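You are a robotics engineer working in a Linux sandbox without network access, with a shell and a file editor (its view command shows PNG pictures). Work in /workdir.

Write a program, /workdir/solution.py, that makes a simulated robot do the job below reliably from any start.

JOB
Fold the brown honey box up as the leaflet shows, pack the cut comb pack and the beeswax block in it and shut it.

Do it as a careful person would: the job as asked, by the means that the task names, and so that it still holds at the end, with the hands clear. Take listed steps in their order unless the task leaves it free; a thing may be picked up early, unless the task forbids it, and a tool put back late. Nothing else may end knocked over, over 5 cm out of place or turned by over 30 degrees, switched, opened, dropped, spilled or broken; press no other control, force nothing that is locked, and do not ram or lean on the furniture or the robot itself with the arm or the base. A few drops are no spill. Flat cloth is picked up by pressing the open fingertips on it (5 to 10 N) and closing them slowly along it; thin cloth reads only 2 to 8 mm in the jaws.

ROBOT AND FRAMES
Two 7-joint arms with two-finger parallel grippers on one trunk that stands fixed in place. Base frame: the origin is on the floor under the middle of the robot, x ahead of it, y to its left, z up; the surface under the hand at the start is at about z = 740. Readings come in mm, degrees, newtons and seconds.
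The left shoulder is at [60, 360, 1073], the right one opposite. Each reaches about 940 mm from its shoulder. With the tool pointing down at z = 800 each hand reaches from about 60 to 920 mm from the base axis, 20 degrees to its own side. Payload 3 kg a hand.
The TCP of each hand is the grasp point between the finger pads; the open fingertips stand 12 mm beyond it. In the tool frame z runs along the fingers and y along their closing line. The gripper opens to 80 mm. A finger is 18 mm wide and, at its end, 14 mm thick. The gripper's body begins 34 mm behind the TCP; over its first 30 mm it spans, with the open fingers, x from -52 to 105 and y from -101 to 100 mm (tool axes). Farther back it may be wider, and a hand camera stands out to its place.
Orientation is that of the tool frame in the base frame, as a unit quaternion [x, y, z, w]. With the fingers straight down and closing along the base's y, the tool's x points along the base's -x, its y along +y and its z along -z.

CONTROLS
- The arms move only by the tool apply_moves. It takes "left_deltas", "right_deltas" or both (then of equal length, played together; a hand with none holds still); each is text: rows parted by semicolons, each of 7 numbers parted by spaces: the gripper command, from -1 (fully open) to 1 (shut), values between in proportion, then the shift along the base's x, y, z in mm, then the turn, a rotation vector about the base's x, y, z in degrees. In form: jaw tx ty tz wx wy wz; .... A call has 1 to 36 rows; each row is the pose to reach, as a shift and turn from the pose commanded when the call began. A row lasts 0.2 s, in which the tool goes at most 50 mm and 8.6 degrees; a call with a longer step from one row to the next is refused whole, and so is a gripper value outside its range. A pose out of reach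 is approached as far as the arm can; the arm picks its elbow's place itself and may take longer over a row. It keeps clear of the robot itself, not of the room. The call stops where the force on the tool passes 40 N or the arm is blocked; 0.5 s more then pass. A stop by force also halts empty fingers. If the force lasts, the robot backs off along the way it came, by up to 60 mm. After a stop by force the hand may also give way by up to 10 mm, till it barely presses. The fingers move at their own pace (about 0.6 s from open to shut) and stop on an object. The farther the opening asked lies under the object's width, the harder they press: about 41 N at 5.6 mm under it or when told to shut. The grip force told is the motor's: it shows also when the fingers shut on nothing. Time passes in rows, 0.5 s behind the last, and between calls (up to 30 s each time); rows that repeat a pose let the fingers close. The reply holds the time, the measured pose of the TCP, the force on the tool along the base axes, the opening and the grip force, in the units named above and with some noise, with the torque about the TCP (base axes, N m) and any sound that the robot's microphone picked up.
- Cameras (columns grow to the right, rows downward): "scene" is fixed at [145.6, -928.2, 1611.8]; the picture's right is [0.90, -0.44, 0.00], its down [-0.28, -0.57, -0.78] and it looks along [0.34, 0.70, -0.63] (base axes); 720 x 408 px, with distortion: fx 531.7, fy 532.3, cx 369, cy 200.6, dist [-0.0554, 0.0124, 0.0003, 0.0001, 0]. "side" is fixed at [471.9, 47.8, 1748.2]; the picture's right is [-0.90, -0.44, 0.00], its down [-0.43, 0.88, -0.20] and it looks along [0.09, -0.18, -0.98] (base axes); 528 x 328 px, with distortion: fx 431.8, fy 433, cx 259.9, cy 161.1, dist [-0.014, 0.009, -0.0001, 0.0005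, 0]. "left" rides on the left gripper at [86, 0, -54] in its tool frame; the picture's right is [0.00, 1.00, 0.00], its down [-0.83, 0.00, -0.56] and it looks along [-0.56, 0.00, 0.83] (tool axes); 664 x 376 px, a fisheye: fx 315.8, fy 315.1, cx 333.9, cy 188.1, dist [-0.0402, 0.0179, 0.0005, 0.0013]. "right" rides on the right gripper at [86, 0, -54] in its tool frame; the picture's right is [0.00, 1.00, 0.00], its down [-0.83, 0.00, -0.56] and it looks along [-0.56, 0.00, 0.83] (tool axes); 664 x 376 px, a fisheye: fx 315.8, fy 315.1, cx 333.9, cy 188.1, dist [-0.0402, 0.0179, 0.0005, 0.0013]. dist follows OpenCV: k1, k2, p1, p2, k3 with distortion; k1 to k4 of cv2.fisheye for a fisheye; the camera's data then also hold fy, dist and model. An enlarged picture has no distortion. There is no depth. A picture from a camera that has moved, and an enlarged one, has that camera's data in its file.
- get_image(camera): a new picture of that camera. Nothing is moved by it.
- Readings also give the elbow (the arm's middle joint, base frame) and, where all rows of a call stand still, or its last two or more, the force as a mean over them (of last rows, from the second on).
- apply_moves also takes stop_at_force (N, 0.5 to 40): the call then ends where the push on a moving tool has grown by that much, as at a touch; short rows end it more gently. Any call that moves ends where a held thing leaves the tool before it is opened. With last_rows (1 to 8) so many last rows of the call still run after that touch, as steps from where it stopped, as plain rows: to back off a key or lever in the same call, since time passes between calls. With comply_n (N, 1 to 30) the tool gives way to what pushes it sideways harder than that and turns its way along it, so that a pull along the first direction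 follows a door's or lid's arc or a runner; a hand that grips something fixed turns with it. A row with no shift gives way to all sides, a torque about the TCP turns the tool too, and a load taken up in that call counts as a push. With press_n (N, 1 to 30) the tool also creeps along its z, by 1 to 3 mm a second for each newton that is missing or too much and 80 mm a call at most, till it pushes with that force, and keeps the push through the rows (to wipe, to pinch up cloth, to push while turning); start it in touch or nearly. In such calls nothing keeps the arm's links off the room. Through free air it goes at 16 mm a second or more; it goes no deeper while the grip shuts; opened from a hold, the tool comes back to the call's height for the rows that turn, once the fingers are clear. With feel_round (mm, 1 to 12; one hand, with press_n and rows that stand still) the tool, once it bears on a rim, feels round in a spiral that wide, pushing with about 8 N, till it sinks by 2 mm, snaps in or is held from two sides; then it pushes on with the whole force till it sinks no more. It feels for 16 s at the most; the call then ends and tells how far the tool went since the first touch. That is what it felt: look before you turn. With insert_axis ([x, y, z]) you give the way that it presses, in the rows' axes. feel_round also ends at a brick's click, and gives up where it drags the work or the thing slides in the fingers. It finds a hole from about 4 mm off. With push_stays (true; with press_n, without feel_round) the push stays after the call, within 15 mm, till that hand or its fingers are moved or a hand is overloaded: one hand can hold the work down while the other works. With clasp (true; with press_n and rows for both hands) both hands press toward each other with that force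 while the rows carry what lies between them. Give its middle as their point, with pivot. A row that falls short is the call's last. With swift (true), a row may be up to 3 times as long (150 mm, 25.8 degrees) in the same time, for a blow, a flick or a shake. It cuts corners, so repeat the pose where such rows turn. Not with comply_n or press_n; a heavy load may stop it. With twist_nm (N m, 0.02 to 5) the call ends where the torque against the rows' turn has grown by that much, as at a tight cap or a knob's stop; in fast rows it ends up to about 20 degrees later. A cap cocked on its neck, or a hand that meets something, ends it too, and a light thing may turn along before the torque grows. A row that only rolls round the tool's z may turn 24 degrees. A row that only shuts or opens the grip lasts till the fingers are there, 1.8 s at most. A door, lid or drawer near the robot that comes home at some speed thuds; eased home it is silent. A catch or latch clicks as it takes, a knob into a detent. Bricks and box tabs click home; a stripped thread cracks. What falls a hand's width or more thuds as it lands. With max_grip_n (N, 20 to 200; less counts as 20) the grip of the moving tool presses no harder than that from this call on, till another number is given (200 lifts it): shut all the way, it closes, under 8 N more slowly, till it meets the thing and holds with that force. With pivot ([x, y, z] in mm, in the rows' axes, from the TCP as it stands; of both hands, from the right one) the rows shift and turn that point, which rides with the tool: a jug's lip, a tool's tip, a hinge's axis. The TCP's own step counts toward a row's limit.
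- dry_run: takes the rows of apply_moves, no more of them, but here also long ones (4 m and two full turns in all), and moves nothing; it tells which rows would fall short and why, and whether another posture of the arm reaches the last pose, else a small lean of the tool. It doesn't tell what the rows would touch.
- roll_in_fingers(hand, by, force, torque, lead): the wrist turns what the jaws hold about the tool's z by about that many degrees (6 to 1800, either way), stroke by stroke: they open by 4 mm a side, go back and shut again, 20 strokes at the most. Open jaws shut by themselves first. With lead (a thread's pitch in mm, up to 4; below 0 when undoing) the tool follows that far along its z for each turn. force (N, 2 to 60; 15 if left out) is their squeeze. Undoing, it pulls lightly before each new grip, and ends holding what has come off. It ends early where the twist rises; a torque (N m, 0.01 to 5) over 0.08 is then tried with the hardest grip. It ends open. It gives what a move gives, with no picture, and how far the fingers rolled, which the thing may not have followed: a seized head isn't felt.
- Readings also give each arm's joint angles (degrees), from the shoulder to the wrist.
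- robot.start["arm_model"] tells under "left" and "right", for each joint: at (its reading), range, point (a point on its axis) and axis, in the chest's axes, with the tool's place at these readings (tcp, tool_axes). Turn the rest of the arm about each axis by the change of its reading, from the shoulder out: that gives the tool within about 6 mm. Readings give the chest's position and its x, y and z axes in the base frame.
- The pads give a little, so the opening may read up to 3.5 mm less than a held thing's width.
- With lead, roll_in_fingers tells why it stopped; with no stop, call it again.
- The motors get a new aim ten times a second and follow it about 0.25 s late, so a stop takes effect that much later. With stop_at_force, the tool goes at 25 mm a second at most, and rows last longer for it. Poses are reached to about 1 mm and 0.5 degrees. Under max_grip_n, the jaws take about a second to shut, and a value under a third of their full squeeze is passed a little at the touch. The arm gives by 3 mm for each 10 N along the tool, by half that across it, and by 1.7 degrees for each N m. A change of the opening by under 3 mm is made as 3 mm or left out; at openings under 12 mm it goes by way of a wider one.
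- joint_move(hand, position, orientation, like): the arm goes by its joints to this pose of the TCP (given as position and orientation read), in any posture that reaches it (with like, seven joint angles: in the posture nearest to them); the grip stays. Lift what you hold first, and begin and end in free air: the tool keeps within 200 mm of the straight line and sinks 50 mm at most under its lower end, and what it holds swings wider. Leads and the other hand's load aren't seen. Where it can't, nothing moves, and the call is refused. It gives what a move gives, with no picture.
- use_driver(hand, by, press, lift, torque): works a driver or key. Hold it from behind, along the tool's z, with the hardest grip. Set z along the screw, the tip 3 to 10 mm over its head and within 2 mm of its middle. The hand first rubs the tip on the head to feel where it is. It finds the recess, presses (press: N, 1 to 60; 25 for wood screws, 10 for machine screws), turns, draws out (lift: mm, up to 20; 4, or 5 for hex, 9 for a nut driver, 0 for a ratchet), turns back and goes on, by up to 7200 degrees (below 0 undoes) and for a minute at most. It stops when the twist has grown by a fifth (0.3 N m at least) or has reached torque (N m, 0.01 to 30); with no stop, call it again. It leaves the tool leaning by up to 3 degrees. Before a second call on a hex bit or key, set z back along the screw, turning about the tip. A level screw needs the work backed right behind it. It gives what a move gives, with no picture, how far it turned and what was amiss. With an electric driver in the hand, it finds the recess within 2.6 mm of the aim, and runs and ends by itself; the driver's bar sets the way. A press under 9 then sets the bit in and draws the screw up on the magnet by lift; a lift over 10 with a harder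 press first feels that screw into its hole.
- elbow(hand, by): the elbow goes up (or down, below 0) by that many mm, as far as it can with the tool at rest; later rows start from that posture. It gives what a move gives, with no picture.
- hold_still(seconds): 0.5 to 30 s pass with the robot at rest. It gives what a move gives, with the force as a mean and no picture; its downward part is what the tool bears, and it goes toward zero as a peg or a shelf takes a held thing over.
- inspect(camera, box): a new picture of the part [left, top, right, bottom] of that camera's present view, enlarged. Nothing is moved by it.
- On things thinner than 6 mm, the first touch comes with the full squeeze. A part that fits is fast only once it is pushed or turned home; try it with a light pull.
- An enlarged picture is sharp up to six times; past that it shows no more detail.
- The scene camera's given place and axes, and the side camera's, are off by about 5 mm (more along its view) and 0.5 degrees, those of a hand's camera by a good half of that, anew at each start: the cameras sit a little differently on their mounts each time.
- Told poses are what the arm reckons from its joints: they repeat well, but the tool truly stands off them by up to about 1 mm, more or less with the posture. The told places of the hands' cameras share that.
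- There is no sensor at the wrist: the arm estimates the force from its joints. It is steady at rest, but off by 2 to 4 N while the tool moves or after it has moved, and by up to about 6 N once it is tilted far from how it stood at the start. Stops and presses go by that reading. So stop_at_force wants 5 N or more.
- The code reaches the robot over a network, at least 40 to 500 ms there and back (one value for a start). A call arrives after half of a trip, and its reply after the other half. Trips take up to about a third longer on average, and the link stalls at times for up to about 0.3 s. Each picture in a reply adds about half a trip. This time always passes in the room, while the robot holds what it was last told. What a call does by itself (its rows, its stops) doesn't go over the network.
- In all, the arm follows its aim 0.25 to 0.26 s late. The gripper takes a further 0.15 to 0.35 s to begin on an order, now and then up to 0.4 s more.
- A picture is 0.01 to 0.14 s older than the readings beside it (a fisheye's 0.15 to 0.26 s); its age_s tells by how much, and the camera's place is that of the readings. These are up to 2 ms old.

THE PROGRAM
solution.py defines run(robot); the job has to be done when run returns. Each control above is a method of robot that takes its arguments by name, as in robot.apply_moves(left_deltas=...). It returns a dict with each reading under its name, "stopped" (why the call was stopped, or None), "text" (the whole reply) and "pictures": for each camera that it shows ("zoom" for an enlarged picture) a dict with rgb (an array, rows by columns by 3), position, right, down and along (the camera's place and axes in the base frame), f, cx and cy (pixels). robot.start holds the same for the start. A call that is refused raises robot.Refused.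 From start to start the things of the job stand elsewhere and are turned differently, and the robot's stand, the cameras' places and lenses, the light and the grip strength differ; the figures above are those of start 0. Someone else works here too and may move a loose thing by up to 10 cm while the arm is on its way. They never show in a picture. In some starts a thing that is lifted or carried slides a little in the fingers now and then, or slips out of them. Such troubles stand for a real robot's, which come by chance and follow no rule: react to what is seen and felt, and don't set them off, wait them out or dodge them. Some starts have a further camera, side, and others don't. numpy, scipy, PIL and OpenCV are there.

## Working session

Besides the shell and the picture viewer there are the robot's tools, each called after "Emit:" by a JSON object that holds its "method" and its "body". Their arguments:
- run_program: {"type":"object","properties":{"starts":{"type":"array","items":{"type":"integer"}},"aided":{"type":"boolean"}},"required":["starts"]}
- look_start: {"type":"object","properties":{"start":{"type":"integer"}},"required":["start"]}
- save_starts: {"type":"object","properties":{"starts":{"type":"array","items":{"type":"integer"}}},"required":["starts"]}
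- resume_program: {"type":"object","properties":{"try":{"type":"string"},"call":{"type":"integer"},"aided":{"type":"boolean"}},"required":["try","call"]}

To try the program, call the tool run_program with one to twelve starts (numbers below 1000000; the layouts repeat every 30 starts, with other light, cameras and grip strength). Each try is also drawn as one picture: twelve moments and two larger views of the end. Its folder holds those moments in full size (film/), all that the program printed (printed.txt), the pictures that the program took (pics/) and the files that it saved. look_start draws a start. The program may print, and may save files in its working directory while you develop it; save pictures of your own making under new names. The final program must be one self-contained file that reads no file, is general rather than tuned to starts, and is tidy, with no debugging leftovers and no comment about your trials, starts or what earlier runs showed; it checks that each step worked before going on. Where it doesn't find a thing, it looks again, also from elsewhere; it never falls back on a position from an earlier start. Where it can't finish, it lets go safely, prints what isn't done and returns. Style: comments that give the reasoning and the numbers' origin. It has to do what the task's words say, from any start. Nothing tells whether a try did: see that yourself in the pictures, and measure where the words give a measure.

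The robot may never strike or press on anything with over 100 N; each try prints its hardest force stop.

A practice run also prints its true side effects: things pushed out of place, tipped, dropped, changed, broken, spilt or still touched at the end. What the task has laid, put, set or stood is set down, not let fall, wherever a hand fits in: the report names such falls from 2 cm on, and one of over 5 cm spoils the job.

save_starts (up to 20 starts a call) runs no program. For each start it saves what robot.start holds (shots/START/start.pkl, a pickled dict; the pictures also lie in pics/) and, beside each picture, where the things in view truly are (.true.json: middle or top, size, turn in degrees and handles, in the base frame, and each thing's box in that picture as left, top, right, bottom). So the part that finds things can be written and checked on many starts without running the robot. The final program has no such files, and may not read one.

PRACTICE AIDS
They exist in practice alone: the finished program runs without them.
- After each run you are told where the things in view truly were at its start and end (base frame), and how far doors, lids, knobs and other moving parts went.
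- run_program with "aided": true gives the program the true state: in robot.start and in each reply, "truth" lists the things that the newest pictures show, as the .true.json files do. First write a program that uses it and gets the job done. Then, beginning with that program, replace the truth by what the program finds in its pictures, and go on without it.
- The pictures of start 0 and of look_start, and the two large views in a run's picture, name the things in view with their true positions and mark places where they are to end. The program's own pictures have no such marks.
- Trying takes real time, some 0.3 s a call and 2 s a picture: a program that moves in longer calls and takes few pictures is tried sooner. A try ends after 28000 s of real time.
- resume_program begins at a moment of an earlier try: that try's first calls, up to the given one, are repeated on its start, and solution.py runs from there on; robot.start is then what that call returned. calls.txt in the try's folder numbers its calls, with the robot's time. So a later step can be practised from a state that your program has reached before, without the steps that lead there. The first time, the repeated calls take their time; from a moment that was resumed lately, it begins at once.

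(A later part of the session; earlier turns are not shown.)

```bash
cd /workdir && cat src/a_core.py src/c_job.py
```

```text
"""Folds the honey box from its flat blank, packs the comb pack and the wax block in it and shuts it.

Lengths are in mm, angles in degrees, forces in N. Most places are given in the box's own frame: the
origin lies on the table under the middle of the bottom, Y runs towards the lid, X along the back wall.
A waypoint is (TCP position, tool rotation, finger gap), with a gap of None to leave the fingers alone.
"""
import itertools
import re

import cv2
import numpy as np
from scipy.optimize import brentq
from scipy.spatial.transform import Rotation

HANDS = ("left", "right")
OUTWARD = {"left": 1, "right": -1}
UP = np.array([0.0, 0.0, 1.0])
TABLE = 740.0       # height of the table top
TIP = 12.3          # the fingertips stand this far beyond the TCP
FINGER = 14.0       # thickness of a fingertip along the closing line
CORNER = 9.0        # half the width of a fingertip
GIVE = 0.3          # the arm yields this many mm per N along the tool, so depth sets a pressing force


class Trouble(Exception):
    """A step cannot go on as planned."""


def cs(angle):
    return np.array([np.cos(np.radians(angle)), np.sin(np.radians(angle))])


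def wrap(angle, period=360):
    return (angle + period / 2) % period - period / 2


def turn(axis, angle):
    """Rotation matrix about a unit axis."""
    return cv2.Rodrigues(np.asarray(axis, float) * np.radians(angle))[0]


def steps(first, last, step):
    """Values from just after first up to last, at most one step apart."""
    return np.linspace(first, last, int(abs(last - first) / step) + 2)[1:]


def shifted(waypoint, by, gap=None):
    return waypoint[0] + by, waypoint[1], gap


class Frame:
    """A place on the table and a turn about the vertical."""

    def __init__(self, x, y, yaw):
        self.origin = np.array([x, y, TABLE], float)
        self.yaw = yaw
        self.axes = turn(UP, yaw)

    def vector(self, x, y, z=0.0):
        return self.axes @ [x, y, z]

    def point(self, x, y, z=0.0):
        return self.origin + self.vector(x, y, z)

    def local(self, point):
        return (point - self.origin) @ self.axes

    def tool(self, azimuth, lean=0.0):
        """Fingers down, the hand camera towards azimuth, the wrist leaning towards the camera's side."""
        return self.axes @ turn(UP, azimuth) @ turn([0, 1, 0], lean) @ np.diag([1.0, -1.0, -1.0])

    def tip(self, x, y, z, azimuth, lean=0.0, gap=None, corner=0):
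        """Waypoint with the fingertips' middle at x, y, z; corner +1 or -1 puts their camera-side or far edge there."""
        rotation = self.tool(azimuth, lean)
        return self.point(x, y, z) - rotation @ [corner * CORNER, 0, TIP], rotation, gap


WORLD = Frame(0, 0, 0)


def easy_azimuth(hand, place):
    """The camera azimuth in the middle of the wrist's range (about 160 degrees either way) at that place."""
    return np.degrees(np.arctan2(place[1] - 360 * OUTWARD[hand], place[0] - 60)) + 135 * OUTWARD[hand]


def swing_between(hand, start, goal):
    """Splits the turn between two waypoints into a yaw that avoids the wrist's stop and a remaining rotation vector."""
    first, last = (easy_azimuth(hand, position) + wrap(np.degrees(np.arctan2(rotation[1, 0], rotation[0, 0]))
                                                       - easy_azimuth(hand, position))
                   for position, rotation, _ in (start, goal))
    return last - first, Rotation.from_matrix(turn(UP, first - last) @ goal[1] @ start[1].T).as_rotvec()


class Arms:
    """Moves the hands along waypoints and keeps the newest readings."""

    def __init__(self, robot):
        self.robot = robot
        self.readings = dict(robot.start)
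        self.clicks = 0     # how many have been heard so far
        self.aim = {hand: (*self.pose(hand), self.gap(hand)) for hand in HANDS}

    def pose(self, hand):
        return (np.array(self.readings[hand + "_position"], float),
                Rotation.from_quat(self.readings[hand + "_orientation"]).as_matrix())

    def gap(self, hand):
        return self.readings[hand + "_finger_gap"]

    def grip(self, hand):
        return self.readings[hand + "_finger_force"]

    def push(self, hand):
        """How hard the hand bears down."""
        return self.readings[hand + "_force"][2]

    def call(self, control, **arguments):
        try:
            reply = getattr(self.robot, control)(**arguments)
        except self.robot.Refused as refusal:
            raise Trouble(f"{control} was refused: {refusal}") from refusal
        self.readings.update(reply)
        self.clicks += sum(line.count("click") for line in reply["text"].splitlines() if line.startswith("heard"))
        return reply

    def wait(self, seconds):
        self.call("hold_still", seconds=seconds)

    def move(self, hand, *path, **options):
        self.move_both({hand: path}, **options)

    def move_both(self, paths, mm=40, deg=8, laden=False, **options):
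        """Plays equally long paths together, at most mm and deg per row (0.2 s)."""
        rows = {hand: [self.aim[hand]] for hand in paths}
        per_call = 36
        for goals in zip(*paths.values()):
            legs = [(rows[hand], rows[hand][-1], goal, *swing_between(hand, rows[hand][-1], goal))
                    for hand, goal in zip(paths, goals)]
            angle = max(np.hypot(yaw, np.degrees(np.linalg.norm(tilt))) for *_, yaw, tilt in legs)
            length = max(np.linalg.norm(goal[0] - start[0]) for _, start, goal, *_ in legs)
            count = int(np.ceil(max(1.0, angle / deg, length / mm) - 1e-6))
            if angle > 120:     # keeps each call's rotation vectors under half a turn
                per_call = 20
            for made, start, goal, yaw, tilt in legs:
                made += [(start[0] + t * (goal[0] - start[0]), turn(UP, t * yaw) @ cv2.Rodrigues(t * tilt)[0] @ start[1],
                          start[2] if goal[2] is None else goal[2]) for t in np.arange(1, count + 1) / count]
        total = len(next(iter(rows.values())))
        for first in range(1, total, per_call):
            self.send({hand: made[first:first + per_call] for hand, made in rows.items()}, laden, options)

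    def send(self, rows, laden, options):
        deltas = {}
        for hand, made in rows.items():
            position, rotation, _ = self.aim[hand]
            deltas[hand + "_deltas"] = "; ".join(
                " ".join(f"{value:.3f}" for value in (
                    np.clip(1 - gap / 40, -1, 1), *(p - position),
                    *Rotation.from_matrix(r @ rotation.T).as_rotvec(degrees=True)))
                for p, r, gap in made)
        reply = self.call("apply_moves", **deltas, **options)
        self.aim.update({hand: made[-1] for hand, made in rows.items()})
        intended = dict(self.aim)
        short = [line for line in reply["text"].splitlines() if "out of reach" in line]
        for hand in HANDS:      # after a stop or a row that fell short, the robot counts from where the hand really is
            if reply["stopped"] or any(line.startswith(hand) for line in short):
                self.read_aim(hand)
        slip = re.search(r"row (\d+).*left the tool", reply["stopped"] or "")
        if slip and not laden:      # card that yields between the fingers is reported like a dropped load
            for hand in set(HANDS) - set(rows):     # the stop also takes the pressure off the other hand
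                self.move(hand, intended[hand], mm=1.3)
            self.move_both({hand: made[int(slip[1]) - 1:] for hand, made in rows.items()}, **options)
        elif reply["stopped"] or short:
            raise Trouble(reply["stopped"] or short[0])

    def read_aim(self, hand):
        """Infers what the robot aims at from where the hand is and how far its load has made it yield."""
        position, rotation = self.pose(hand)
        force, axis = np.array(self.readings[hand + "_force"]), rotation[:, 2]
        if np.linalg.norm(force) > 8:       # less may be the estimate's own error
            position = position - GIVE / 2 * (force + (force @ axis) * axis)
        self.aim[hand] = position, rotation, self.aim[hand][2]

    def settle(self, hand):
        """For a hand at rest in free air: drops any difference between our aim and the robot's."""
        (position, rotation), aim = self.pose(hand), self.aim[hand]
        if np.linalg.norm(position - aim[0]) > 1.8 or Rotation.from_matrix(rotation @ aim[1].T).magnitude() > np.radians(0.8):
            self.aim[hand] = position, rotation, aim[2]


# ---------------------------------------------------------------------------------------------- seeing and checking

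REST = {hand: WORLD.tip(420, 450 * OUTWARD[hand], 230, 90 * OUTWARD[hand]) for hand in HANDS}     # out of the other's way
REST_JOINTS = [-6, -24, -9, 158, -5, 46, -100]      # either arm at rest with its elbow above the shoulder
LENS, GAZE = np.array([86.0, 0.0, -54.0]), np.array([-0.47, 0.0, 0.88])     # tool axes; GAZE passes clear of the fingers


def viewpoint(target, azimuth, distance, lean=0):
    rotation = WORLD.tool(azimuth, lean)
    return target - rotation @ (LENS + distance * GAZE), rotation, 80


class Bench:
    """The arms, their cameras and what is known about the box."""

    def __init__(self, robot):
        self.arms = Arms(robot)
        self.move, self.move_both, self.wait = self.arms.move, self.arms.move_both, self.arms.wait
        self.mounts = {hand: np.zeros(6) for hand in HANDS}
        self.state = dict.fromkeys(PLACE + CREASES, 0.0)
        self.holder = None              # the hand that pins the box
        self.packed = {}                # where in the box each of the goods lies
        self.near = self.far = None     # x of the table's near edge, and of the nearest thing standing behind
        self.work = None                # the frame in which the box is to lie while it is folded

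    @property
    def box(self):
        return frame_of(self.state)

    def view(self, hand, *path):
        """Takes a picture at the end of a path; a repeated last row lets the camera come to rest."""
        if path:
            self.move(hand, *path, path[-1])
            self.arms.settle(hand)
        return View(self.arms.call("get_image", camera=hand)["pictures"][hand], self.mounts[hand])

    def rest(self, *hands):
        """Takes hands from free air to their rest. Wide moves leave an elbow swung aside, where the other arm
        or a joint's end would later stop it, so the arm's posture is restored as well."""
        hands = [hand for hand in hands if np.linalg.norm(self.arms.aim[hand][0] - REST[hand][0]) > 5]
        if hands:
            self.move_both({hand: 2 * [REST[hand]] for hand in hands})
        if self.holder in hands:
            self.holder = None
        for hand in hands:
            self.arms.settle(hand)
            if np.abs(np.subtract(self.arms.readings[hand + "_joint angles"], REST_JOINTS)).max() > 20:
                position, rotation, _ = REST[hand]
                self.arms.call("joint_move", hand=hand, position=position.tolist(), like=REST_JOINTS,
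                               orientation=Rotation.from_matrix(rotation).as_quat().tolist())
                self.arms.aim[hand] = position, rotation, self.arms.aim[hand][2]
                self.arms.settle(hand)

    def overview(self, x=500, y=300):
        """Both halves of the table from above."""
        self.move_both({hand: 2 * [WORLD.tip(x, y * OUTWARD[hand], 300, 90 * OUTWARD[hand], -10, 80)] for hand in HANDS})
        return [self.view(hand) for hand in HANDS]

    def search(self, what, finder):
        """Looks over the whole table, from other places too, until finder(views) gives a result."""
        for x, y in ((500, 300), (420, 220), (600, 400)):
            views = self.overview(x, y)
            found = finder(views)
            if found is not None:
                return found, views
        raise Trouble(f"the {what} is not to be seen")

    def survey(self):
        """Finds the flat blank, calibrates both cameras on it and measures the free part of the table."""
        place, first_views = self.search("blank", find_blank)
        self.state.update(place)
        middle = self.box.point(0, MIDDLE)
        self.rest(*HANDS)
        seen = []
        for hand, first in zip(HANDS, first_views):
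            # Seen from three sides, a mount error shifts the blank three ways, which tells the two apart.
            views = [self.view(hand, viewpoint(middle, (90 + swing) * OUTWARD[hand], distance))
                     for swing, distance in ((-60, 340), (0, 280), (70, 340))] + [first]
            self.state, self.mounts[hand], agreeing = fit_box(
                views, self.state, {"x": 15, "y": 15, "yaw": 5}, self.mounts[hand])
            self.rest(hand)
            if agreeing < 0.7:
                raise Trouble("the pictures of the blank do not agree with each other")
            seen += views
        x, y = np.moveaxis(TABLE_GRID.xy, -1, 0)
        green = np.max([view.sample(view.table, TABLE_GRID.xy) for view in seen], axis=0) > 0.5
        solid = cv2.morphologyEx(green.astype(np.uint8), cv2.MORPH_OPEN, np.ones((11, 11)))     # drops the grass
        self.near = x[0, np.argmax(solid[np.abs(y[:, 0]) < 400].mean(0) > 0.4)]
        covered = ~green & (TABLE_GRID.paint([piece[:, :2] for piece in box_pieces(self.state)]) == 0)
        bulky = cv2.morphologyEx(covered.astype(np.uint8), cv2.MORPH_OPEN, np.ones((15, 15))) > 0      # drops the goods
        self.far = np.min(x[bulky & (x > self.near + 300) & (np.abs(y) < 220)], initial=900)
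        # The hands need 165 mm of table before the box's middle and 205 mm of air behind it.
        self.work = Frame(min(max(470, self.near + 165), self.far - 205), -45, 0)

    def match(self, views, loose):
        """Updates the state from the views, trying every angle for the loose creases. False if they don't fit it."""
        middle = self.box.point(0, MIDDLE)[:2]
        grid = Grid(middle - 360, middle + 360, 2)
        layers = [view.card - view.table for view in views]
        spread = {"x": 15, "y": 15, "yaw": 5,
                  **{name: 10 if name in loose else 4 if abs(self.state[name]) > 4 else 0.5 for name in CREASES}}
        slide = [{name: step * np.arange(-8, 9)} for step in (14, 4, 2) for name in PLACE if name != "yaw" or step < 9]
        best, most = None, 0.6
        for moves in ([], slide):   # the second round follows a box that has been moved
            state = climb(views, layers, grid, box_pieces, self.state, moves)
            for _ in range(2):      # the angles tell best once the place is right
                sweep = [{name: np.arange(-20 if "ear" in name else 0, 130, 4) - state[name]} for name in loose]
                if "lid" in loose:      # either of these creases can stand in for the other, so they are tried together
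                    sweep = [{name: np.arange(0, 100, 6) - state[name] for name in ("back wall", "lid")}] + sweep
                state, _, agreeing = fit_box(views, climb(views, layers, grid, box_pieces, state, sweep), spread)
            if agreeing > most:
                best, most = state, agreeing
            if most > 0.85:
                break
        self.state = best or self.state
        return best is not None

    def look(self, hand, viewpoints, *loose):
        """Measures the box from some viewpoints; failing that, from higher up."""
        if self.match([self.view(hand, waypoint) for waypoint in viewpoints], loose):
            return
        self.withdraw()
        self.search("box", lambda views: self.match(views, loose) or None)
        self.rest(*HANDS)

    def look_over(self, hand, y, *loose):
        """Measures the box from above. Two opposite views cancel what is left of the camera's mount error."""
        self.rest(*HANDS)
        self.look(hand, [viewpoint(self.box.point(0, y), self.box.yaw + azimuth * OUTWARD[hand], 300, -12)
                         for azimuth in (0, 180)], *loose)
        self.rest(hand)

    def withdraw(self):
        """Takes both hands to rest. The one that pins the box leaves last, so that the box cannot come along."""
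        waiting = sorted(HANDS, key=lambda hand: hand == self.holder)
        for _ in range(6):
            hand = waiting.pop(0)
            try:
                self.draw_out(hand)
            except Trouble:     # the other hand may be in the way
                waiting.append(hand)
            if not waiting:
                return
        raise Trouble("a hand is caught")

    def draw_out(self, hand):
        """Eases the fingers and backs the hand out along its own axis."""
        position, rotation = self.arms.pose(hand)
        gap = self.arms.gap(hand)
        if position[2] < TABLE + 170:
            here, axis = (position, rotation, None), rotation[:, 2]
            self.move(hand, shifted(here, -3 * axis), shifted(here, -4 * axis, min(80, gap + 25) if gap > 1 else 0),
                      *(shifted(here, -back * axis) for back in (5, 6, 15, 70)), mm=6, max_grip_n=200)
            self.move(hand, shifted(self.arms.aim[hand], 80 * UP))
        self.rest(hand)

    def repeat(self, goal, done, act, recheck, tries=3):
        """Acts until done() holds. An attempt that is cut short is followed by a retreat and by recheck()."""
        for _ in range(tries):
            if done():
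                return
            try:
                act()
            except Trouble as trouble:
                print(f"{goal}: {trouble}")
                self.withdraw()
                recheck()
        if not done():
            raise Trouble(f"no success with {goal}")

    def hold_down(self, hand, y):
        """The fingertips pin the card to the table with about 20 N. They land slowly, as the table is hard."""
        self.holder, azimuth = hand, 90 * OUTWARD[hand]
        self.move(hand, *(self.box.tip(0, y, z, azimuth, gap=80) for z in (70, 6)))
        self.move(hand, self.box.tip(0, y, CARD - 28 * GIVE, azimuth), mm=1.3)

    def lift_off(self, hand, height=70):
        """Takes the pressure off gently, then leaves."""
        self.move(hand, *(shifted(self.arms.aim[hand], z * UP) for z in (3, 6, 10, height)))
        self.rest(hand)


# ---------------------------------------------------------------------------------------------- moving the goods

PARK_Y = -400       # the goods wait here, beyond the right hand's lowest moves and short of the table's end
GRIP_Z = 9.0        # fingertip height when gripping the goods: clear of the blank, 8 to 11 mm of pad on their sides


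class Porter(Bench):
    """Finds, grips, carries and sets down the comb pack and the wax block."""

    def locate(self, name):
        return self.search(name, lambda views: find_block(name, views))[0]

    def grasp(self, hand, name, place):
        """Grips one of the goods last seen at place, following it if it is moved meanwhile."""
        width, height = GOODS[name][1:]
        for _ in range(5):
            easy = easy_azimuth(hand, place.origin)
            place = Frame(*place.origin[:2], easy + wrap(place.yaw - easy, 180))
            above = np.linalg.norm(self.arms.pose(hand)[0][:2] - place.origin[:2]) < 30
            path = [place.tip(0, 0, z, 0, gap=80) for z in ([height + 12] if above else [130, height + 12])]
            found = find_block(name, [self.view(hand, *path)]) or find_block(name, [self.view(hand, place.tip(0, 0, 200, 0))])
            if found is None:
                break
            place, last = Frame(*found.origin[:2], place.yaw + wrap(found.yaw - place.yaw, 180)), place
            if np.linalg.norm(place.origin - last.origin) > 12 or abs(place.yaw - last.yaw) > 10:
                continue
            self.move(hand, place.tip(0, 0, height + 8, 0))
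            self.move(hand, place.tip(0, 0, GRIP_Z, 0), mm=2, stop_at_force=10)
            self.move(hand, place.tip(0, 0, GRIP_Z, 0, gap=0), max_grip_n=20)
            if abs(self.arms.gap(hand) - width) < 4:
                return place
            self.move(hand, place.tip(0, 0, GRIP_Z, 0, gap=80), place.tip(0, 0, GRIP_Z, 0), place.tip(0, 0, 60, 0))
        raise Trouble(f"no grip on the {name}")

    def carry(self, hand, name, *path, mm=30):
        """Moves with one of the goods in the hand. If the move is cut short, it is lowered before the hand lets go."""
        def held():
            return self.arms.gap(hand) > GOODS[name][1] - 6

        try:
            self.move(hand, *path, mm=mm, laden=True)
        except Trouble:
            if held():
                above = self.arms.pose(hand)[0][2] - TIP - TABLE - GRIP_Z
                self.move(hand, shifted(self.arms.aim[hand], -above * UP), mm=2, stop_at_force=6)
            raise
        if not held():
            raise Trouble(f"the {name} has slipped out")

    def bring(self, hand, name, place, to, yaw=None):
        """Carries one of the goods to a spot on the table, low enough for a slip to do no harm."""
        self.rest(*set(HANDS) - {hand})
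        place = self.grasp(hand, name, place)
        goal = Frame(*to, place.yaw if yaw is None else yaw)
        halfway = Frame(to[0], max(to[1], PARK_Y + 110), goal.yaw)    # enters the parking row square, past the neighbour
        self.carry(hand, name, *(frame.tip(0, 0, GRIP_Z + 12, 0) for frame in (place, halfway, goal)),
                   goal.tip(0, 0, GRIP_Z + 5, 0))
        self.move(hand, goal.tip(0, 0, GRIP_Z, 0), mm=1.5)
        self.move(hand, goal.tip(0, 0, GRIP_Z, 0, gap=80), max_grip_n=200)
        return find_block(name, [self.view(hand, goal.tip(0, 0, 130, 0))])

    def handover_spot(self):
        """A free spot on the table that both hands reach well."""
        x, y = np.moveaxis(TABLE_GRID.xy, -1, 0)
        taken = TABLE_GRID.paint([piece[:, :2] for piece in box_pieces(self.state)])
        room = cv2.distanceTransform(1 - taken, cv2.DIST_L2, 5) * TABLE_GRID.cell
        room = np.min([room, x - self.near - 20, self.far - 70 - x, np.full(x.shape, 60)], axis=0)
        reach = np.hypot(x - 60, np.abs(y) + 360)
        return TABLE_GRID.xy.reshape(-1, 2)[np.argmax(room - np.abs(reach - 520) / 20)]

    def park(self, name, x):
        """Puts one of the goods on the right, from where the right hand can later pack it without passing the lid."""
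        place = self.locate(name)
        within_reach = False

        def act():
            nonlocal place, within_reach
            if within_reach or place.origin[1] < 60:
                place = self.bring("right", name, place, (x, PARK_Y), -90) or self.locate(name)
            else:
                place = self.bring("left", name, place, self.handover_spot()) or self.locate(name)
                within_reach = True

        def recheck():
            nonlocal place, within_reach
            place, within_reach = self.locate(name), False

        self.repeat(f"setting the {name} aside", lambda: np.linalg.norm(place.origin[:2] - [x, PARK_Y]) < 25,
                    act, recheck, tries=6)
        return place
```

```bash
cd /workdir && cat tools/lg.sh && wc -l runs/071_start59/log.txt && tools/lg.sh 071_start59 30 110 230; cat dev/log.py | head -80; grep -n "LID, FLAP" -r src
```

```text
#!/bin/bash
# usage: lg.sh run first last  -> compact log
awk -v a=${2:-0} -v b=${3:-9999} '{ if ($1 ~ /^[0-9]+$/) n=$1; if (n>=a && n<=b) print }' runs/$1/log.txt | grep -v 'get_image *$' | sed -E 's/ +/ /g; s/ 74[12] y/ y/; s/ t0 / /; s/stopped in //; s/the force on the tool passed its limit//; s/\(the reading.*//' | cut -c1-${4:-200}
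318 runs/071_start59/log.txt
 SEE 542.7 -25.6 y0.9 err(0.7 1.4 0.2) fw=89/89 wt=86/86 iw=93/93 rs=89/89 rfe=89/90 rbe=88/89 ls=89/89 lfe=89/90 lbe=88/90 ag 0.95 0.95 True
 31 885.9 rest:525 box 542 -27 y0.7 R(-87.1 -422.2 230.0)(-167.2 -421.5 230.0) g80.1 f0.1 F(1 -2 -2) [ 5 -25 -20 157 -11 47 -95] [ 21 -29 -37 157 -22 49 -88]
 32 887.5 rest:532 box 542 -27 y0.7 joint_move [ 5 -25 -20 157 -11 47 -95] [ -5 -24 -10 157 -6 46 -100]
 33 889.4 push_lid:1262 box 542 -27 y0.7 L(-0.2 299.3 155.7)(-0.2 299.3 155.7) g0.0 f17.5 F(-1 0 2) 
 34 892.6 hold_front:1207 box 542 -27 y0.7 R(21.0 -51.7 58.0)(-18.9 -52.0 58.0) g39.9 f0.0 F(-1 -1 -1) 
 35 894.9 hold_front:1208 box 542 -27 y0.7 R(21.2 -51.1 52.0)(-18.7 -51.4 52.0) g39.9 f0.1 F(-4 -1 11) fw=90 
 36 897.0 hold_front:1209 box 543 -27 y1.1 RF11 hold_still 
 37 900.9 push_lid:1266 box 543 -30 757 y0.7 t15 R(21.0 -60.2 51.6)(-18.9 -60.4 51.6) g39.9 f0.1 F(-3 -2 11) fw=89 
 38 902.7 push_lid:1267 box 543 -29 757 y0.7 t15 L(-0.9 299.1 24.1)(-0.9 299.1 24.1) g0.0 f17.3 F(0 -0 0) RF13 
 39 904.5 push_lid:1268 box 544 -29 758 y1.1 t16 L(-0.5 244.6 23.4)(-0.5 244.6 23.4) g0.0 f17.0 F(-0 1 1) RF10 
 40 908.4 push_lid:1270 box 544 -26 744 y1.0 t3 R(20.2 -53.5 52.2)(-19.7 -53.4 52.2) g39.9 f0.0 F(-0 -2 10) l=5 fw=90 
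 41 909.9 push_lid:1272 box 544 -26 743 y1.0 t1 R(20.4 -52.0 51.9)(-19.5 -52.0 51.9) g39.9 f0.1 F(-5 -2 20) lf=1 l=6 fw=91 
 42 917.8 push_lid:1273 box 545 -25 748 y1.0 t6 L(-2.5 141.0 144.5)(-2.5 141.0 144.5) g0.0 f17.4 F(-0 0 -0) RF20 lf=2 l=12 
 43 923.6 push_lid:1273 box 545 -24 747 y1.0 t5 L(-2.8 31.8 157.6)(-2.8 31.8 157.6) g0.0 f16.6 F(-2 1 1) RF19 l=11 fw=90 rbe=90 bw=91 
 44 926.3 act:1298 box 545 -25 747 y1.0 t5 RF19 hold_still l=10 
 45 934.2 act:1299 box 545 -25 743 y1.0 t1 L(-2.1 231.6 42.6)(-2.1 231.6 42.6) g0.0 f17.1 F(-1 -1 2) RF18 l=1 fw=89 rbe=89 
 46 936.2 act:1299 box 545 -25 743 y1.0 t2 L(-2.2 295.2 23.8)(-2.2 295.2 23.8) g0.0 f17.1 F(-1 -2 2) RF18 bw=44 
 47 937.8 act:1300 box 545 -25 743 y1.0 t1 L(-2.6 298.3 156.9)(-2.6 298.3 156.9) g0.0 f17.3 F(0 0 -0) RF19 
 48 939.5 release_front:1215 box 543 -27 y1.0 R(20.5 -51.9 106.4)(-19.4 -51.9 106.5) g39.9 f0.0 F(1 -1 -0) lf=1 l=0 bw=41 
 49 942.6 rest:525 box 543 -27 y1.0 L(-114.8 479.0 229.4)(-114.8 479.0 229.4) g0.0 f16.8 F(-0 -2 2) R(-110.5 -420.7 230.0)(-150.4 -420.1 229.8) g39.9 f0.0 F(1 -0 -1) [ 9 -26 -25 157 -14 47 -94] [ -5 -24 -10 158 -6 46 -100]
 50 946.4 view:516 box 543 -27 y1.0 R(12.8 122.0 205.5)(12.6 41.9 205.3) g80.1 f0.0 F(1 -2 -0) 
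 52 951.3 view:516 box 543 -27 y1.0 R(6.4 43.5 204.5)(-25.4 117.0 204.6) g80.1 f0.0 F(0 0 -0) 
 53 952.7 view:516 box 543 -27 y1.0 R(-12.4 41.6 204.8)(-12.2 121.7 204.6) g80.1 f0.1 F(-1 0 -0) 
 SEE 543.2 -25.1 y0.8 err(0.2 1.9 -0.2) fw=88/89 wt=86/86 iw=93/93 bw=42/41 rs=89/89 rfe=89/90 rbe=88/89 ls=90/89 lfe=89/90 lbe=88/90 ag 0.92 0.91 True
 55 958.0 rest:525 box 543 -27 y1.0 R(-89.9 -421.8 229.9)(-170.0 -420.7 230.1) g80.1 f0.0 F(0 -1 0) [ 9 -26 -25 157 -14 47 -94] [ 21 -29 -37 156 -22 49 -88]
 56 959.9 rest:532 box 543 -27 y1.0 joint_move [ 9 -26 -25 157 -14 47 -94] [ -4 -24 -10 157 -6 46 -100]
 57 962.5 act:1316 box 543 -27 y1.0 L(-19.3 107.6 209.1)(20.6 107.4 209.0) g39.9 f0.0 F(-0 1 3) 
 58 965.7 hold_front:1207 box 543 -27 y1.0 R(20.0 -50.5 57.2)(-19.9 -50.5 57.2) g39.9 f0.1 F(-2 -1 -0) 
 59 968.0 hold_front:1208 box 543 -27 y1.0 R(20.2 -50.5 52.1)(-19.7 -50.4 52.2) g39.9 f0.0 F(-6 -1 13) 
 60 970.2 hold_front:1209 box 543 -27 y1.0 RF13 hold_still 
 61 972.5 act:1318 box 544 -27 y1.0 L(-20.5 107.1 68.6)(19.4 106.9 68.6) g39.9 f0.1 F(1 -0 3) RF13 
 62 977.1 act:1319 box 544 -27 y1.0 L(-20.0 142.3 10.7)(19.9 142.2 10.7) g39.9 f0.1 F(0 -1 3) RF13 l=-2 bw=6 
 63 979.6 act:1320 box 544 -27 y0.7 L(-21.2 142.3 2.9)(18.7 142.4 2.9) g39.9 f0.1 F(-1 2 9) RF12 l=0 bw=0 
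 64 988.3 act:1321 box 544 -27 y0.7 LF9 RF12 hold_still 
 65 992.1 act:1322 box 544 -27 y1.0 L(-20.9 133.9 119.1)(19.0 133.9 119.1) g39.9 f0.1 F(-1 -1 -0) RF12 bw=6 
 66 993.6 release_front:1215 box 544 -28 y1.0 R(19.0 -49.4 106.4)(-20.9 -49.4 106.4) g39.9 f0.0 F(-2 -1 -2) bw=7 
 67 996.6 rest:525 box 544 -28 y1.0 L(-135.6 480.8 229.9)(-95.7 480.3 230.1) g39.9 f0.0 F(0 0 0) R(-110.8 -419.9 230.5)(-150.7 -419.3 230.5) g39.9 f0.1 F(0 -1 -1) [ -2 -24 -13 158 -7 46 -99] [ -4 -24 -10 157 -6 46 -100]
 68 1000.5 view:516 box 544 -28 y1.0 R(13.0 123.1 204.8)(12.7 43.0 204.8) g80.1 f0.1 F(0 -2 0) 
 70 1005.4 view:516 box 544 -28 y1.0 R(5.8 45.8 204.9)(-25.8 119.4 205.2) g80.1 f0.0 F(1 1 -1) 
 71 1007.0 view:516 box 544 -28 y1.0 R(-13.3 43.0 205.0)(-12.9 123.1 205.1) g80.1 f0.1 F(1 -1 -2) 
 SEE 544.3 -26.3 y0.9 err(0.4 1.7 -0.1) fw=89/89 wt=86/86 iw=93/93 bw=7/7 rs=89/89 rfe=89/90 rbe=88/89 ls=89/89 lfe=89/90 lbe=88/90 ag 0.95 0.95 True
 73 1011.9 rest:525 box 544 -28 y1.0 R(-91.5 -420.2 230.4)(-171.6 -418.8 230.2) g80.1 f0.0 F(0 -0 -0) [ -2 -24 -13 158 -7 46 -99] [ 21 -29 -36 157 -22 49 -87]
 74 1013.6 rest:532 box 544 -28 y1.0 joint_move [ -2 -24 -13 158 -7 46 -99] [ -5 -24 -10 157 -5 46 -100]
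 75 1016.0 view:516 box 544 -28 y1.0 L(-107.4 195.8 165.0)(-27.3 195.4 164.9) g80.1 f0.0 F(1 -1 1) 
 SEE 544.4 -28.0 y0.7 err(0.4 0.0 -0.3) fw=87/89 wt=86/86 iw=93/93 bw=7/7 rs=88/89 rfe=89/90 rbe=88/89 ls=89/89 lfe=89/90 lbe=88/90 ag 1.01 1.01 True
 77 1018.9 bite:820 box 544 -28 744 y1.0 t2 L(58.9 171.6 11.4)(113.6 171.2 7.1) g54.9 f0.1 F(0 -1 1) 
 78 1020.8 bite:821 box 544 -27 747 y1.0 t5 L(58.9 170.2 5.3)(113.3 169.8 1.3) g54.6 f0.2 F(-1 1 6) 
 79 1022.6 bite:823 box 544 -28 747 y1.0 t5 L(50.0 172.1 5.3)(105.2 171.7 1.2) g55.3 f0.8 F(5 -0 3) l=-1 
 80 1024.7 bite:825 box 544 -28 749 y1.0 t7 L(50.4 172.1 2.6)(106.0 171.8 0.6) g55.6 f1.8 F(-1 2 23) l=0 
 81 1025.6 bite:827 box 544 -28 749 y1.0 t7 L(50.4 172.1 2.6)(106.0 171.8 0.6) g55.6 f2.0 F(-1 2 23) 
 82 1027.0 bite:829 box 544 -28 749 y1.0 t7 L(50.5 172.0 2.6)(105.4 171.7 0.6) g54.9 f7.3 F(-3 2 24) 
 83 1032.7 bite:829 box 544 -28 749 y1.0 t7 L(51.1 172.0 2.6)(105.0 171.7 0.7) g53.9 f12.3 F(-3 2 25) 
 84 1036.3 stroke:850 box 544 -28 749 y1.0 t7 L(51.1 171.8 6.6)(97.2 171.4 24.0) g49.3 f5.7 F(1 2 18) rlw=43 
 85 1037.5 stroke:851 box 544 -28 749 y1.0 t7 LF18 hold_still 
 86 1039.4 stroke:856 box 543 -29 745 y2.0 t4 L(55.2 171.7 16.3)(98.4 170.8 33.2) g46.5 f0.1 F(-0 -2 1) rlw=19 
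 87 1041.0 stroke:857 box 543 -29 y2.0 L(39.1 172.7 111.1)(118.8 170.8 111.3) g79.8 f0.0 F(1 -0 1) bw=8 
 88 1042.6 view:516 box 543 -29 y2.0 L(-102.0 197.3 165.1)(-22.2 195.8 165.2) g79.8 f0.1 F(-0 -1 1) 
 SEE 542.7 -28.7 y1.5 err(-0.3 0.3 -0.5) fw=89/89 wt=86/86 iw=93/93 bw=8/8 rs=89/89 rfe=89/90 rbe=88/89 rlw=18/19 ls=89/89 lfe=89/90 lbe=88/90 ag 0.98 0.98 True
 90 1045.5 bite:820 box 543 -29 745 y2.0 t4 L(46.4 172.1 10.3)(112.1 171.5 6.0) g65.8 f0.0 F(0 -0 1) l=-1 
 91 1047.4 bite:821 box 543 -28 748 y2.0 t6 L(47.0 171.1 5.3)(112.0 170.6 1.0) g65.1 f0.0 F(-2 -1 5) 
 92 1049.3 bite:823 box 543 -29 748 y2.0 t6 L(38.9 172.0 5.3)(104.8 171.7 1.1) g66.1 f0.9 F(2 0 6) 
 93 1051.1 bite:825 box 542 -29 750 y2.0 t8 L(39.2 172.0 2.6)(105.7 171.6 2.0) g66.5 f1.7 F(-4 2 19) l=0 rlw=20 
 94 1052.2 bite:827 box 542 -29 750 y2.0 t8 L(39.2 172.1 2.6)(106.0 171.6 1.6) g66.8 f2.6 F(-5 3 23) 
 95 1053.7 bite:829 box 542 -29 750 y2.0 t8 L(39.2 171.9 2.6)(104.7 171.5 1.6) g65.5 f5.9 F(-6 3 24) 
 96 1059.4 bite:829 box 542 -29 750 y2.0 t8 L(39.8 171.8 2.6)(104.6 171.2 1.8) g64.8 f11.8 F(-5 2 24) rlw=21 
 97 1068.0 stroke:850 box 542 -29 750 y2.0 t8 L(39.0 171.4 7.0)(60.4 171.2 16.5) g23.4 f0.4 F(2 1 22) rlw=131 
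 98 1070.7 stroke:850 box 542 -29 750 y2.0 t8 L(39.7 171.2 5.6)(54.4 171.1 10.1) g15.4 f0.1 F(0 1 21) rlw=158 
 99 1075.3 stroke:851 box 542 -29 750 y2.0 t8 LF21 hold_still 
100 1078.6 stroke:853 box 541 -29 750 y2.0 t8 L(39.3 171.2 7.8)(80.3 170.9 27.4) g45.5 f0.1 F(1 -2 17) rlw=92 
101 1080.5 stroke:856 box 541 -29 745 y2.0 t3 L(38.6 172.1 19.4)(81.1 171.8 39.8) g47.2 f0.1 F(0 -1 2) 
102 1082.1 stroke:857 box 541 -29 y2.0 L(36.4 172.2 110.3)(116.5 171.2 110.1) g80.1 f0.0 F(-1 -1 0) 
103 1083.8 view:516 box 541 -29 y2.0 L(-104.2 195.2 164.2)(-24.1 194.6 164.4) g80.1 f0.0 F(2 -1 2) 
 SEE 540.8 -29.3 y2.2 err(-0.2 -0.3 0.2) fw=89/89 wt=86/86 iw=93/93 bw=8/8 rs=90/89 rfe=89/90 rbe=88/89 rlw=92/92 ls=89/89 lfe=89/90 lbe=88/90 ag 0.96 0.96 True
105 1086.0 view:516 box 541 -29 y2.0 L(27.4 194.3 164.6)(107.5 194.3 164.7) g80.1 f0.0 F(-1 -1 2) 
 SEE 541.2 -29.5 y2.2 err(0.2 -0.5 0.2) fw=89/89 wt=86/86 iw=93/93 bw=8/8 rs=90/89 rfe=89/90 rbe=88/89 rlw=91/92 ls=89/89 lfe=89/90 lbe=88/90 ag 0.97 0.97 True
107 1088.8 bite:820 box 541 -29 746 y2.0 t4 L(-111.7 170.5 6.7)(-57.0 170.9 11.0) g54.9 f0.1 F(-0 -0 2) l=-1 
108 1090.7 bite:821 box 541 -29 749 y2.0 t7 L(-112.0 171.5 1.2)(-57.3 171.8 5.3) g54.9 f0.1 F(-0 -0 5) 
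109 1092.7 bite:823 box 542 -30 749 y1.0 t7 L(-108.2 170.6 1.1)(-52.8 171.9 5.2) g55.6 f1.7 F(-3 -2 7) 
110 1094.8 bite:825 box 542 -30 751 y1.0 t8 L(-107.7 170.5 0.5)(-52.8 171.9 2.5) g54.9 f0.0 F(-8 4 26) l=0 

# ---------------------------------------------------------------- development only
import traceback, pickle
np.set_printoptions(precision=1, suppress=True, linewidth=200)
TRUTH = {}
def note_truth(r):
    t = r.get('truth')
    if t:
        for x in (t['things'] if isinstance(t, dict) else t):
            TRUTH[x['name'].replace('brown honey box ', '') if x['name'] != 'lid' else 'jar lid'] = dict(x, t=id(t))
def true_frame(name='brown honey box'):
    t = TRUTH[name]; c = np.array(t['centre'], float); yaw = t['yaw']
    l, w = TRUTH.get('lid'), TRUTH.get('back wall')
    if name == 'brown honey box' and l and w and l['t'] == t['t'] and abs(l['now']) < 3 and abs(w['now']) < 3:
        d = np.array(l['centre']) - c; yaw += np.clip(wrap(np.degrees(np.arctan2(-d[0], d[1])) - yaw), -.5, .5)
    return Frame(c[0], c[1], yaw)
def log(*a): open('log.txt', 'a').write(' '.join(str(x) for x in a) + '\n')
_call = Arms.call; _old = {}
def call(s, control, **k):
    r = _call(s, control, **k); note_truth(r); s.n = getattr(s, 'n', 0) + 1
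    st = [f for f in traceback.extract_stack() if f.filename.endswith('solution.py') and f.name not in ('call', 'send', 'move', 'move_both', '<genexpr>', '<lambda>', 'wait', '<listcomp>')][-1]
    out = '%3d %6.1f %s:%d ' % (s.n, s.readings['time_s'], st.name, st.lineno)
    B = WORLD
    if 'brown honey box' in TRUTH:
        t = TRUTH['brown honey box']; B = true_frame(); out += 'box %.0f %.0f %.0f y%.1f t%.0f ' % (*t['centre'], B.yaw, t['tilt'])
    elif getattr(s, 'job', None) is not None and getattr(s.job, 'box', None) is not None: B = s.job.box
    for h in HANDS:
        if h + '_deltas' in k:
            p, R = s.pose(h); g = s.gap(h); a = B.local(p + R @ [0, -g / 2, TIP]); c = B.local(p + R @ [0, g / 2, TIP]); F = B.axes.T @ r[h + '_force']
            out += '%s(%.1f %.1f %.1f)(%.1f %.1f %.1f) g%.1f f%.1f F(%.0f %.0f %.0f) ' % (h[0].upper(), *a, *c, g, s.grip(h), *F)
        elif abs(s.push(h)) > 7: out += '%sF%.0f ' % (h[0].upper(), s.push(h))
    if control != 'apply_moves': out += control + ' '
    for n, v in TRUTH.items():
        if 'now' in v and _old.get(n, 0) != round(v['now']): _old[n] = round(v['now']); out += '%s=%d ' % (''.join(w[0] for w in n.split()), _old[n])
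    if control == 'joint_move' or st.name == 'rest' or 'out of reach' in r['text']: out += ' '.join(str(np.round(s.readings[h + '_joint angles']).astype(int)) for h in HANDS).replace('  ', ' ')
    if r.get('stopped'): out += 'STOP ' + r['stopped'][:90]
    for l in r['text'].split('\n'):
        if 'heard' in l or 'out of reach' in l: out += ' ' + l[:150]
    log(out)
    if control == 'get_image' and r.get('truth'): pickle.dump((s.n, k['camera'], s.readings['time_s'], dict(TRUTH), [s.pose(h) for h in HANDS]), open('truth.pkl', 'ab'))
    return r
Arms.call = call
TN = {n: n.replace('wing', 'lid wing').replace('flap', 'lid flap') for n in CREASES}
def errs(s):
    out = 'SEE %.1f %.1f y%.1f ' % tuple(s.state[k] for k in PLACE)
    if 'brown honey box' in TRUTH:
        B = true_frame(); out += 'err(%.1f %.1f %.1f) ' % (*B.local(s.box.origin)[:2], wrap(s.box.yaw - B.yaw))
    return out + ' '.join('%s=%.0f/%s' % (''.join(w[0] for w in TN[n].split()), s.state[n], '%.0f' % TRUTH[TN[n]]['now'] if TN[n] in TRUTH else '?') for n in CREASES if abs(s.state[n]) > 2 or abs(TRUTH.get(TN[n], {}).get('now', 0)) > 2)
_fit = fit_box; AG = []
def fit_box(*a, **k):
    r = _fit(*a, **k); AG.append('%.2f' % r[2]); return r
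_match = Bench.match
def match(s, views, loose):
    AG.clear(); before = dict(s.state); r = _match(s, views, loose); log('   ', errs(s), 'ag', *AG, r)
    pickle.dump((s.arms.n, before, loose, dict(s.state), s.mounts, len(views)), open('looks.pkl', 'ab')); return r
Bench.match = match
_survey = Bench.survey
def survey(s):
    s.arms.job = s; note_truth(s.arms.robot.start); _survey(s); log('   ', errs(s), 'ag', *AG, s.mounts, 'near far', s.near, s.far)
Bench.survey = survey
_find = find_block
def find_block(name, views, floor=0.0):
    F = _find(name, views, floor); t = TRUTH.get({'comb pack': 'cut comb pack', 'wax block': 'beeswax block'}[name])
    log('    FIND', name, F and (F.origin[:2], round(F.yaw)), *(('err', F.origin[:2] - t['centre'][:2], round(wrap(F.yaw - t['yaw'], 180), 1)) if F and t else ())); return F
_run = run
def run(robot):
    try: _run(robot)
    except Exception as e: print('ERR', repr(e)[:200], [f.lineno for f in traceback.extract_tb(e.__traceback__)])
src/b_vision.py:8:LID, FLAP = FLAP_Y - LID_Y, 34.0            # their lengths
```

```bash
cd /workdir && grep -n "push_lid" runs/071_start59/log.txt | awk '{print $2}' | tr '\n' ' '; tools/lg.sh 071_start59 160 212 200 | grep -v "view:\|rest:"
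```

```text
33 37 38 39 40 41 42 43 1260.7 1271.0 1272.8 1274.7 1277.5 1279.0 1286.9 1289.7 1409.0 1418.4 1420.2 1421.7 1429.6 1432.7  SEE 546.3 -44.5 y-0.1 err(1.3 1.5 -0.1) fw=86/89 wt=84/86 iw=93/93 bw=9/10 lf=21/20 rs=88/89 rfe=89/90 rbe=88/89 rlw=89/90 ls=88/89 lfe=89/90 lbe=88/90 llw=95/94 ag 0.95 0.96 True
163 1204.9 bite:820 box 545 -46 747 y0.0 t5 L(2.4 186.6 10.2)(2.4 257.1 5.8) g70.7 f0.0 F(-1 2 2) l=-1 bw=9 
164 1206.8 bite:821 box 545 -45 750 y0.0 t8 L(2.5 185.3 5.0)(2.3 255.9 0.9) g70.7 f0.0 F(-2 1 6) 
165 1208.6 bite:823 box 545 -46 750 y0.0 t8 L(2.8 178.3 4.9)(2.6 249.2 0.8) g71.0 f0.9 F(-0 2 2) 
166 1210.5 bite:825 box 545 -47 752 y0.0 t9 L(3.5 177.9 2.5)(3.9 248.9 1.9) g71.0 f0.9 F(-6 5 21) lf=21 l=0 
167 1211.3 bite:827 box 545 -47 752 y0.0 t9 L(3.5 178.0 2.5)(3.9 248.9 1.7) g71.0 f0.9 F(-7 5 24) 
168 1212.7 bite:829 box 545 -47 752 y0.0 t9 L(3.5 177.9 2.5)(3.9 248.6 1.7) g70.7 f9.0 F(-7 5 24) 
169 1220.4 stroke:850 box 545 -47 752 y0.0 t9 L(4.3 178.5 8.0)(4.2 204.4 22.0) g29.4 f0.1 F(-1 8 24) lf=123 
170 1225.0 stroke:851 box 545 -48 752 y0.0 t9 LF24 hold_still lf=124 
171 1227.9 stroke:853 box 545 -48 752 y0.0 t9 L(4.2 179.3 6.2)(4.2 232.7 25.0) g56.7 f0.1 F(-0 3 18) lf=71 
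172 1229.8 stroke:856 box 544 -49 746 y0.0 t4 L(3.5 180.3 17.8)(3.7 235.4 38.2) g58.8 f0.0 F(-1 0 0) bw=10 
173 1232.0 stroke:857 box 544 -50 y0.0 L(3.4 184.1 109.9)(3.4 263.9 110.5) g79.8 f0.1 F(0 -1 0) 
 SEE 545.1 -48.9 y-0.2 err(1.1 1.1 -0.2) fw=88/89 wt=83/86 iw=93/93 bw=10/10 lf=70/71 rs=90/89 rfe=89/90 rbe=88/89 rlw=90/90 ls=88/89 lfe=89/90 lbe=88/90 llw=95/94 ag 0.94 0.94 True
 SEE 545.2 -48.6 y0.1 err(1.2 1.4 0.1) fw=89/89 wt=83/86 iw=93/93 bw=12/10 lf=71/71 rs=89/89 rfe=89/90 rbe=88/89 rlw=91/90 ls=89/89 lfe=89/90 lbe=88/90 llw=93/94 ag 0.86 0.85 0.86 0.85 True
185 1260.7 push_lid:1262 box 544 -50 y0.0 L(0.6 299.7 156.6)(0.6 299.7 156.6) g0.0 f17.5 F(-1 1 -0) 
186 1263.7 hold_front:1207 box 544 -50 y0.0 R(21.3 -51.4 57.2)(-18.6 -51.3 57.2) g39.9 f0.0 F(-1 -0 -2) 
187 1266.0 hold_front:1208 box 544 -50 y0.0 R(21.5 -51.4 52.3)(-18.5 -51.4 52.3) g39.9 f0.1 F(-5 -2 13) 
188 1268.1 hold_front:1209 box 544 -50 y0.0 RF12 hold_still 
189 1271.0 push_lid:1266 box 544 -50 749 y0.0 t7 R(22.0 -57.1 52.2)(-17.9 -57.1 52.2) g39.9 f0.0 F(-3 0 12) 
190 1272.8 push_lid:1267 box 545 -51 749 y0.0 t7 L(-0.1 271.7 23.1)(-0.1 271.7 23.1) g0.0 f17.5 F(-1 0 1) RF12 
191 1274.7 push_lid:1268 box 545 -51 749 y0.0 t7 L(-0.2 216.2 24.1)(-0.2 216.2 24.1) g0.0 f17.2 F(-1 -0 -0) RF12 
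192 1277.5 push_lid:1270 box 545 -50 y0.0 R(21.2 -51.7 51.9)(-18.7 -51.7 51.9) g39.9 f0.1 F(-3 -2 13) fw=90 
193 1279.0 push_lid:1272 box 545 -50 y0.0 R(21.3 -51.2 51.7)(-18.6 -51.1 51.7) g39.9 f0.0 F(-7 -1 23) lfe=91 
194 1286.9 push_lid:1273 box 545 -50 y0.0 L(-0.7 94.8 102.1)(-0.7 94.8 102.1) g0.0 f17.2 F(-0 -2 -0) RF23 l=6 fw=91 bw=72 
195 1289.7 push_lid:1273 box 545 -50 y0.0 L(-0.4 58.0 80.3)(-0.4 58.0 80.3) g0.0 f17.4 F(1 2 1) RF22 l=12 rbe=90 bw=91 
196 1292.4 act:1298 box 545 -50 y0.0 RF22 hold_still l=11 
197 1298.9 act:1299 box 546 -50 y0.0 L(-1.8 269.8 23.8)(-1.8 269.8 23.8) g0.0 f17.7 F(0 -2 -0) RF22 l=1 rbe=89 bw=44 
198 1300.3 act:1300 box 546 -50 y0.0 L(-1.7 300.1 156.6)(-1.7 300.1 156.6) g0.0 f17.5 F(0 -1 1) RF21 
199 1302.0 release_front:1215 box 545 -51 y0.0 R(20.4 -50.9 106.2)(-19.5 -50.8 106.3) g39.9 f0.0 F(-1 -1 -2) fw=89 lfe=90 
 SEE 545.6 -49.2 y-0.3 err(0.6 1.8 -0.3) fw=88/89 wt=83/86 iw=93/93 bw=45/44 lf=71/71 rs=90/89 rfe=89/90 rbe=88/89 rlw=91/90 ls=89/89 lfe=89/90 lbe=88/90 llw=91/94 ag 0.88 0.87 True
 FIND comb pack (array([ 471., -399.]), 92) err [1. 2.] 1.0
```

```bash
cd /workdir && cat exp/e41.py; cat exp/res59.py | cut -c1-600; cat mkd; cat tools/ed.py; sed -n 1,60p src/b_vision.py
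```

```text
def run(robot):
    j=resumed(robot)
    try:
        j.look_at_lid(); j.square_back_ears(); j.fold_back_wall(); j.fold_lid()
        places={n:j.locate(n) for n in GOODS}; j.rest(*HANDS)
        j.pack_goods(places); j.shut(); print('done')
    except Trouble as e: print(e)
    j.withdraw()

def resumed(robot):
    j=Packer(robot); j.arms.job=j; note_truth(robot.start)
    j.mounts={h:np.array(m) for h,m in {'left': [-0.546, 3.022, 1.261, -0.221, 0.26, -0.227], 'right': [-2.606, 0.21, -5.18, -0.1, 0.217, -0.182]}.items()}
    j.near,j.far=370,900; j.work=Frame(min(max(470, j.near + 165), j.far - 205), -45, 0)
    for h in HANDS: j.arms.read_aim(h)
    for c in ('scene','left','right'): j.arms.call('get_image',camera=c)
    B=true_frame(); j.state.update(x=B.origin[0],y=B.origin[1],yaw=B.yaw)
    for n in CREASES: j.state[n]=TRUTH.get(TN[n],{}).get('now',0 if n in ('back wall','lid','flap') or 'wing' in n else 89)
    return j

#!/bin/bash
cat src/[a-e]_*.py dev/log.py "$@" > solution.py
def sub(path, *pairs):
    s = open(path).read()
    for a, b in pairs:
        assert s.count(a) == 1, (path, s.count(a), a[:80])
        s = s.replace(a, b)
    open(path, 'w').write(s)
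def between(path, first, last, new):
    """replace from the start of `first` up to (not including) `last`"""
    s = open(path).read()
    assert s.count(first) == 1, (path, s.count(first), first)
    i = s.index(first); j = s.index(last, i + 1) if last else len(s)
    open(path, 'w').write(s[:i] + new + s[j:])


# ---------------------------------------------------------------------------------------------- the blank

CARD = 3.0                                  # thickness of the card; the creases turn about its middle plane
HALF_X, HALF_Y, WALL = 76.5, 61.5, 43.1     # the bottom's creases and the height of the walls
EAR_Y, ROLL_Y, LID_Y, FLAP_Y, WING_X = 58.3, -108.0, 104.6, 217.5, 72.0     # the other creases, blank lying flat
LID, FLAP = FLAP_Y - LID_Y, 34.0            # their lengths
MIDDLE = 48.0       # Y of the flat blank's middle
SWEEP = 215.0       # the flat blank's corners lie within this radius of its middle
SIDE_NAMES = {1: "right", -1: "left"}


def both_halves(*corners):
    return [(sign * x, y) for x, y in corners for sign in (1, -1)]


def panels():
    """name: (parent, a point of the crease, direction away from the crease, corners), traced from the flat blank."""
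    found = {
        "bottom": (None, (0, 0), (0, 1), both_halves((HALF_X, -HALF_Y), (HALF_X, HALF_Y))),
        "front wall": ("bottom", (0, -HALF_Y), (0, -1), both_halves((78, -HALF_Y), (78, -104.6))),
        "wall top": ("front wall", (0, -104.6), (0, -1), both_halves((74, -104.6), (73.7, -111.3))),
        "inner wall": ("wall top", (0, -111.3), (0, -1), both_halves((73.7, -111.3), (70.8, -153))),
        "back wall": ("bottom", (0, HALF_Y), (0, 1), both_halves((76.3, HALF_Y), (76.3, LID_Y))),
        "lid": ("back wall", (0, LID_Y), (0, 1), both_halves((72.5, LID_Y), (72.5, FLAP_Y))),
        "flap": ("lid", (0, FLAP_Y), (0, 1), both_halves((67, FLAP_Y), (55.5, 251.5)))}
    for sign, side in SIDE_NAMES.items():
        for name, (parent, (x, y), (u, v), corners) in {
            "side": ("bottom", (HALF_X, 0), (1, 0), [(HALF_X, -59), (119.7, -59), (119.7, 59), (HALF_X, 59)]),
            "front ear": (side + " side", (0, -EAR_Y), (0, -1),
                          [(79.7, -EAR_Y), (117.7, -EAR_Y), (117.7, -94.7), (107.5, -114.7), (79.7, -114.7)]),
            "back ear": (side + " side", (0, EAR_Y), (0, 1),
                         [(79.7, EAR_Y), (117.7, EAR_Y), (117.7, 88), (107.5, 108), (79.7, 108)]),
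            "wing": ("lid", (WING_X, 0), (1, 0), [(WING_X, 109.5), (79, 111), (86, 115.5), (93, 123.5), (100.5, 135),
                                                  (107, 148), (107, 197), (WING_X, 210.5)]),
        }.items():
            found[f"{side} {name}"] = parent, (sign * x, y), (sign * u, v), [(sign * a, b) for a, b in corners]
    return found


def slab(corners, height):
    return np.array([(x, y, z) for z in (0.0, height) for x, y in corners])


PANELS = panels()
SLABS = {name: slab(panel[3], CARD) for name, panel in PANELS.items()}
CREASES = [name for name in PANELS if name != "bottom"]
PLACE = ["x", "y", "yaw"]
GOODS = {"comb pack": (82.0, 56.0, 20.0), "wax block": (80.0, 48.0, 17.0)}     # length, width, height


def frame_of(state):
    return Frame(state["x"], state["y"], state["yaw"])


def box_pieces(state):
    """Corners of every panel in the base frame. A state holds the box's place and the angle of each crease."""
    frame = frame_of(state)
    placed = {"bottom": (frame.axes, frame.origin)}
```

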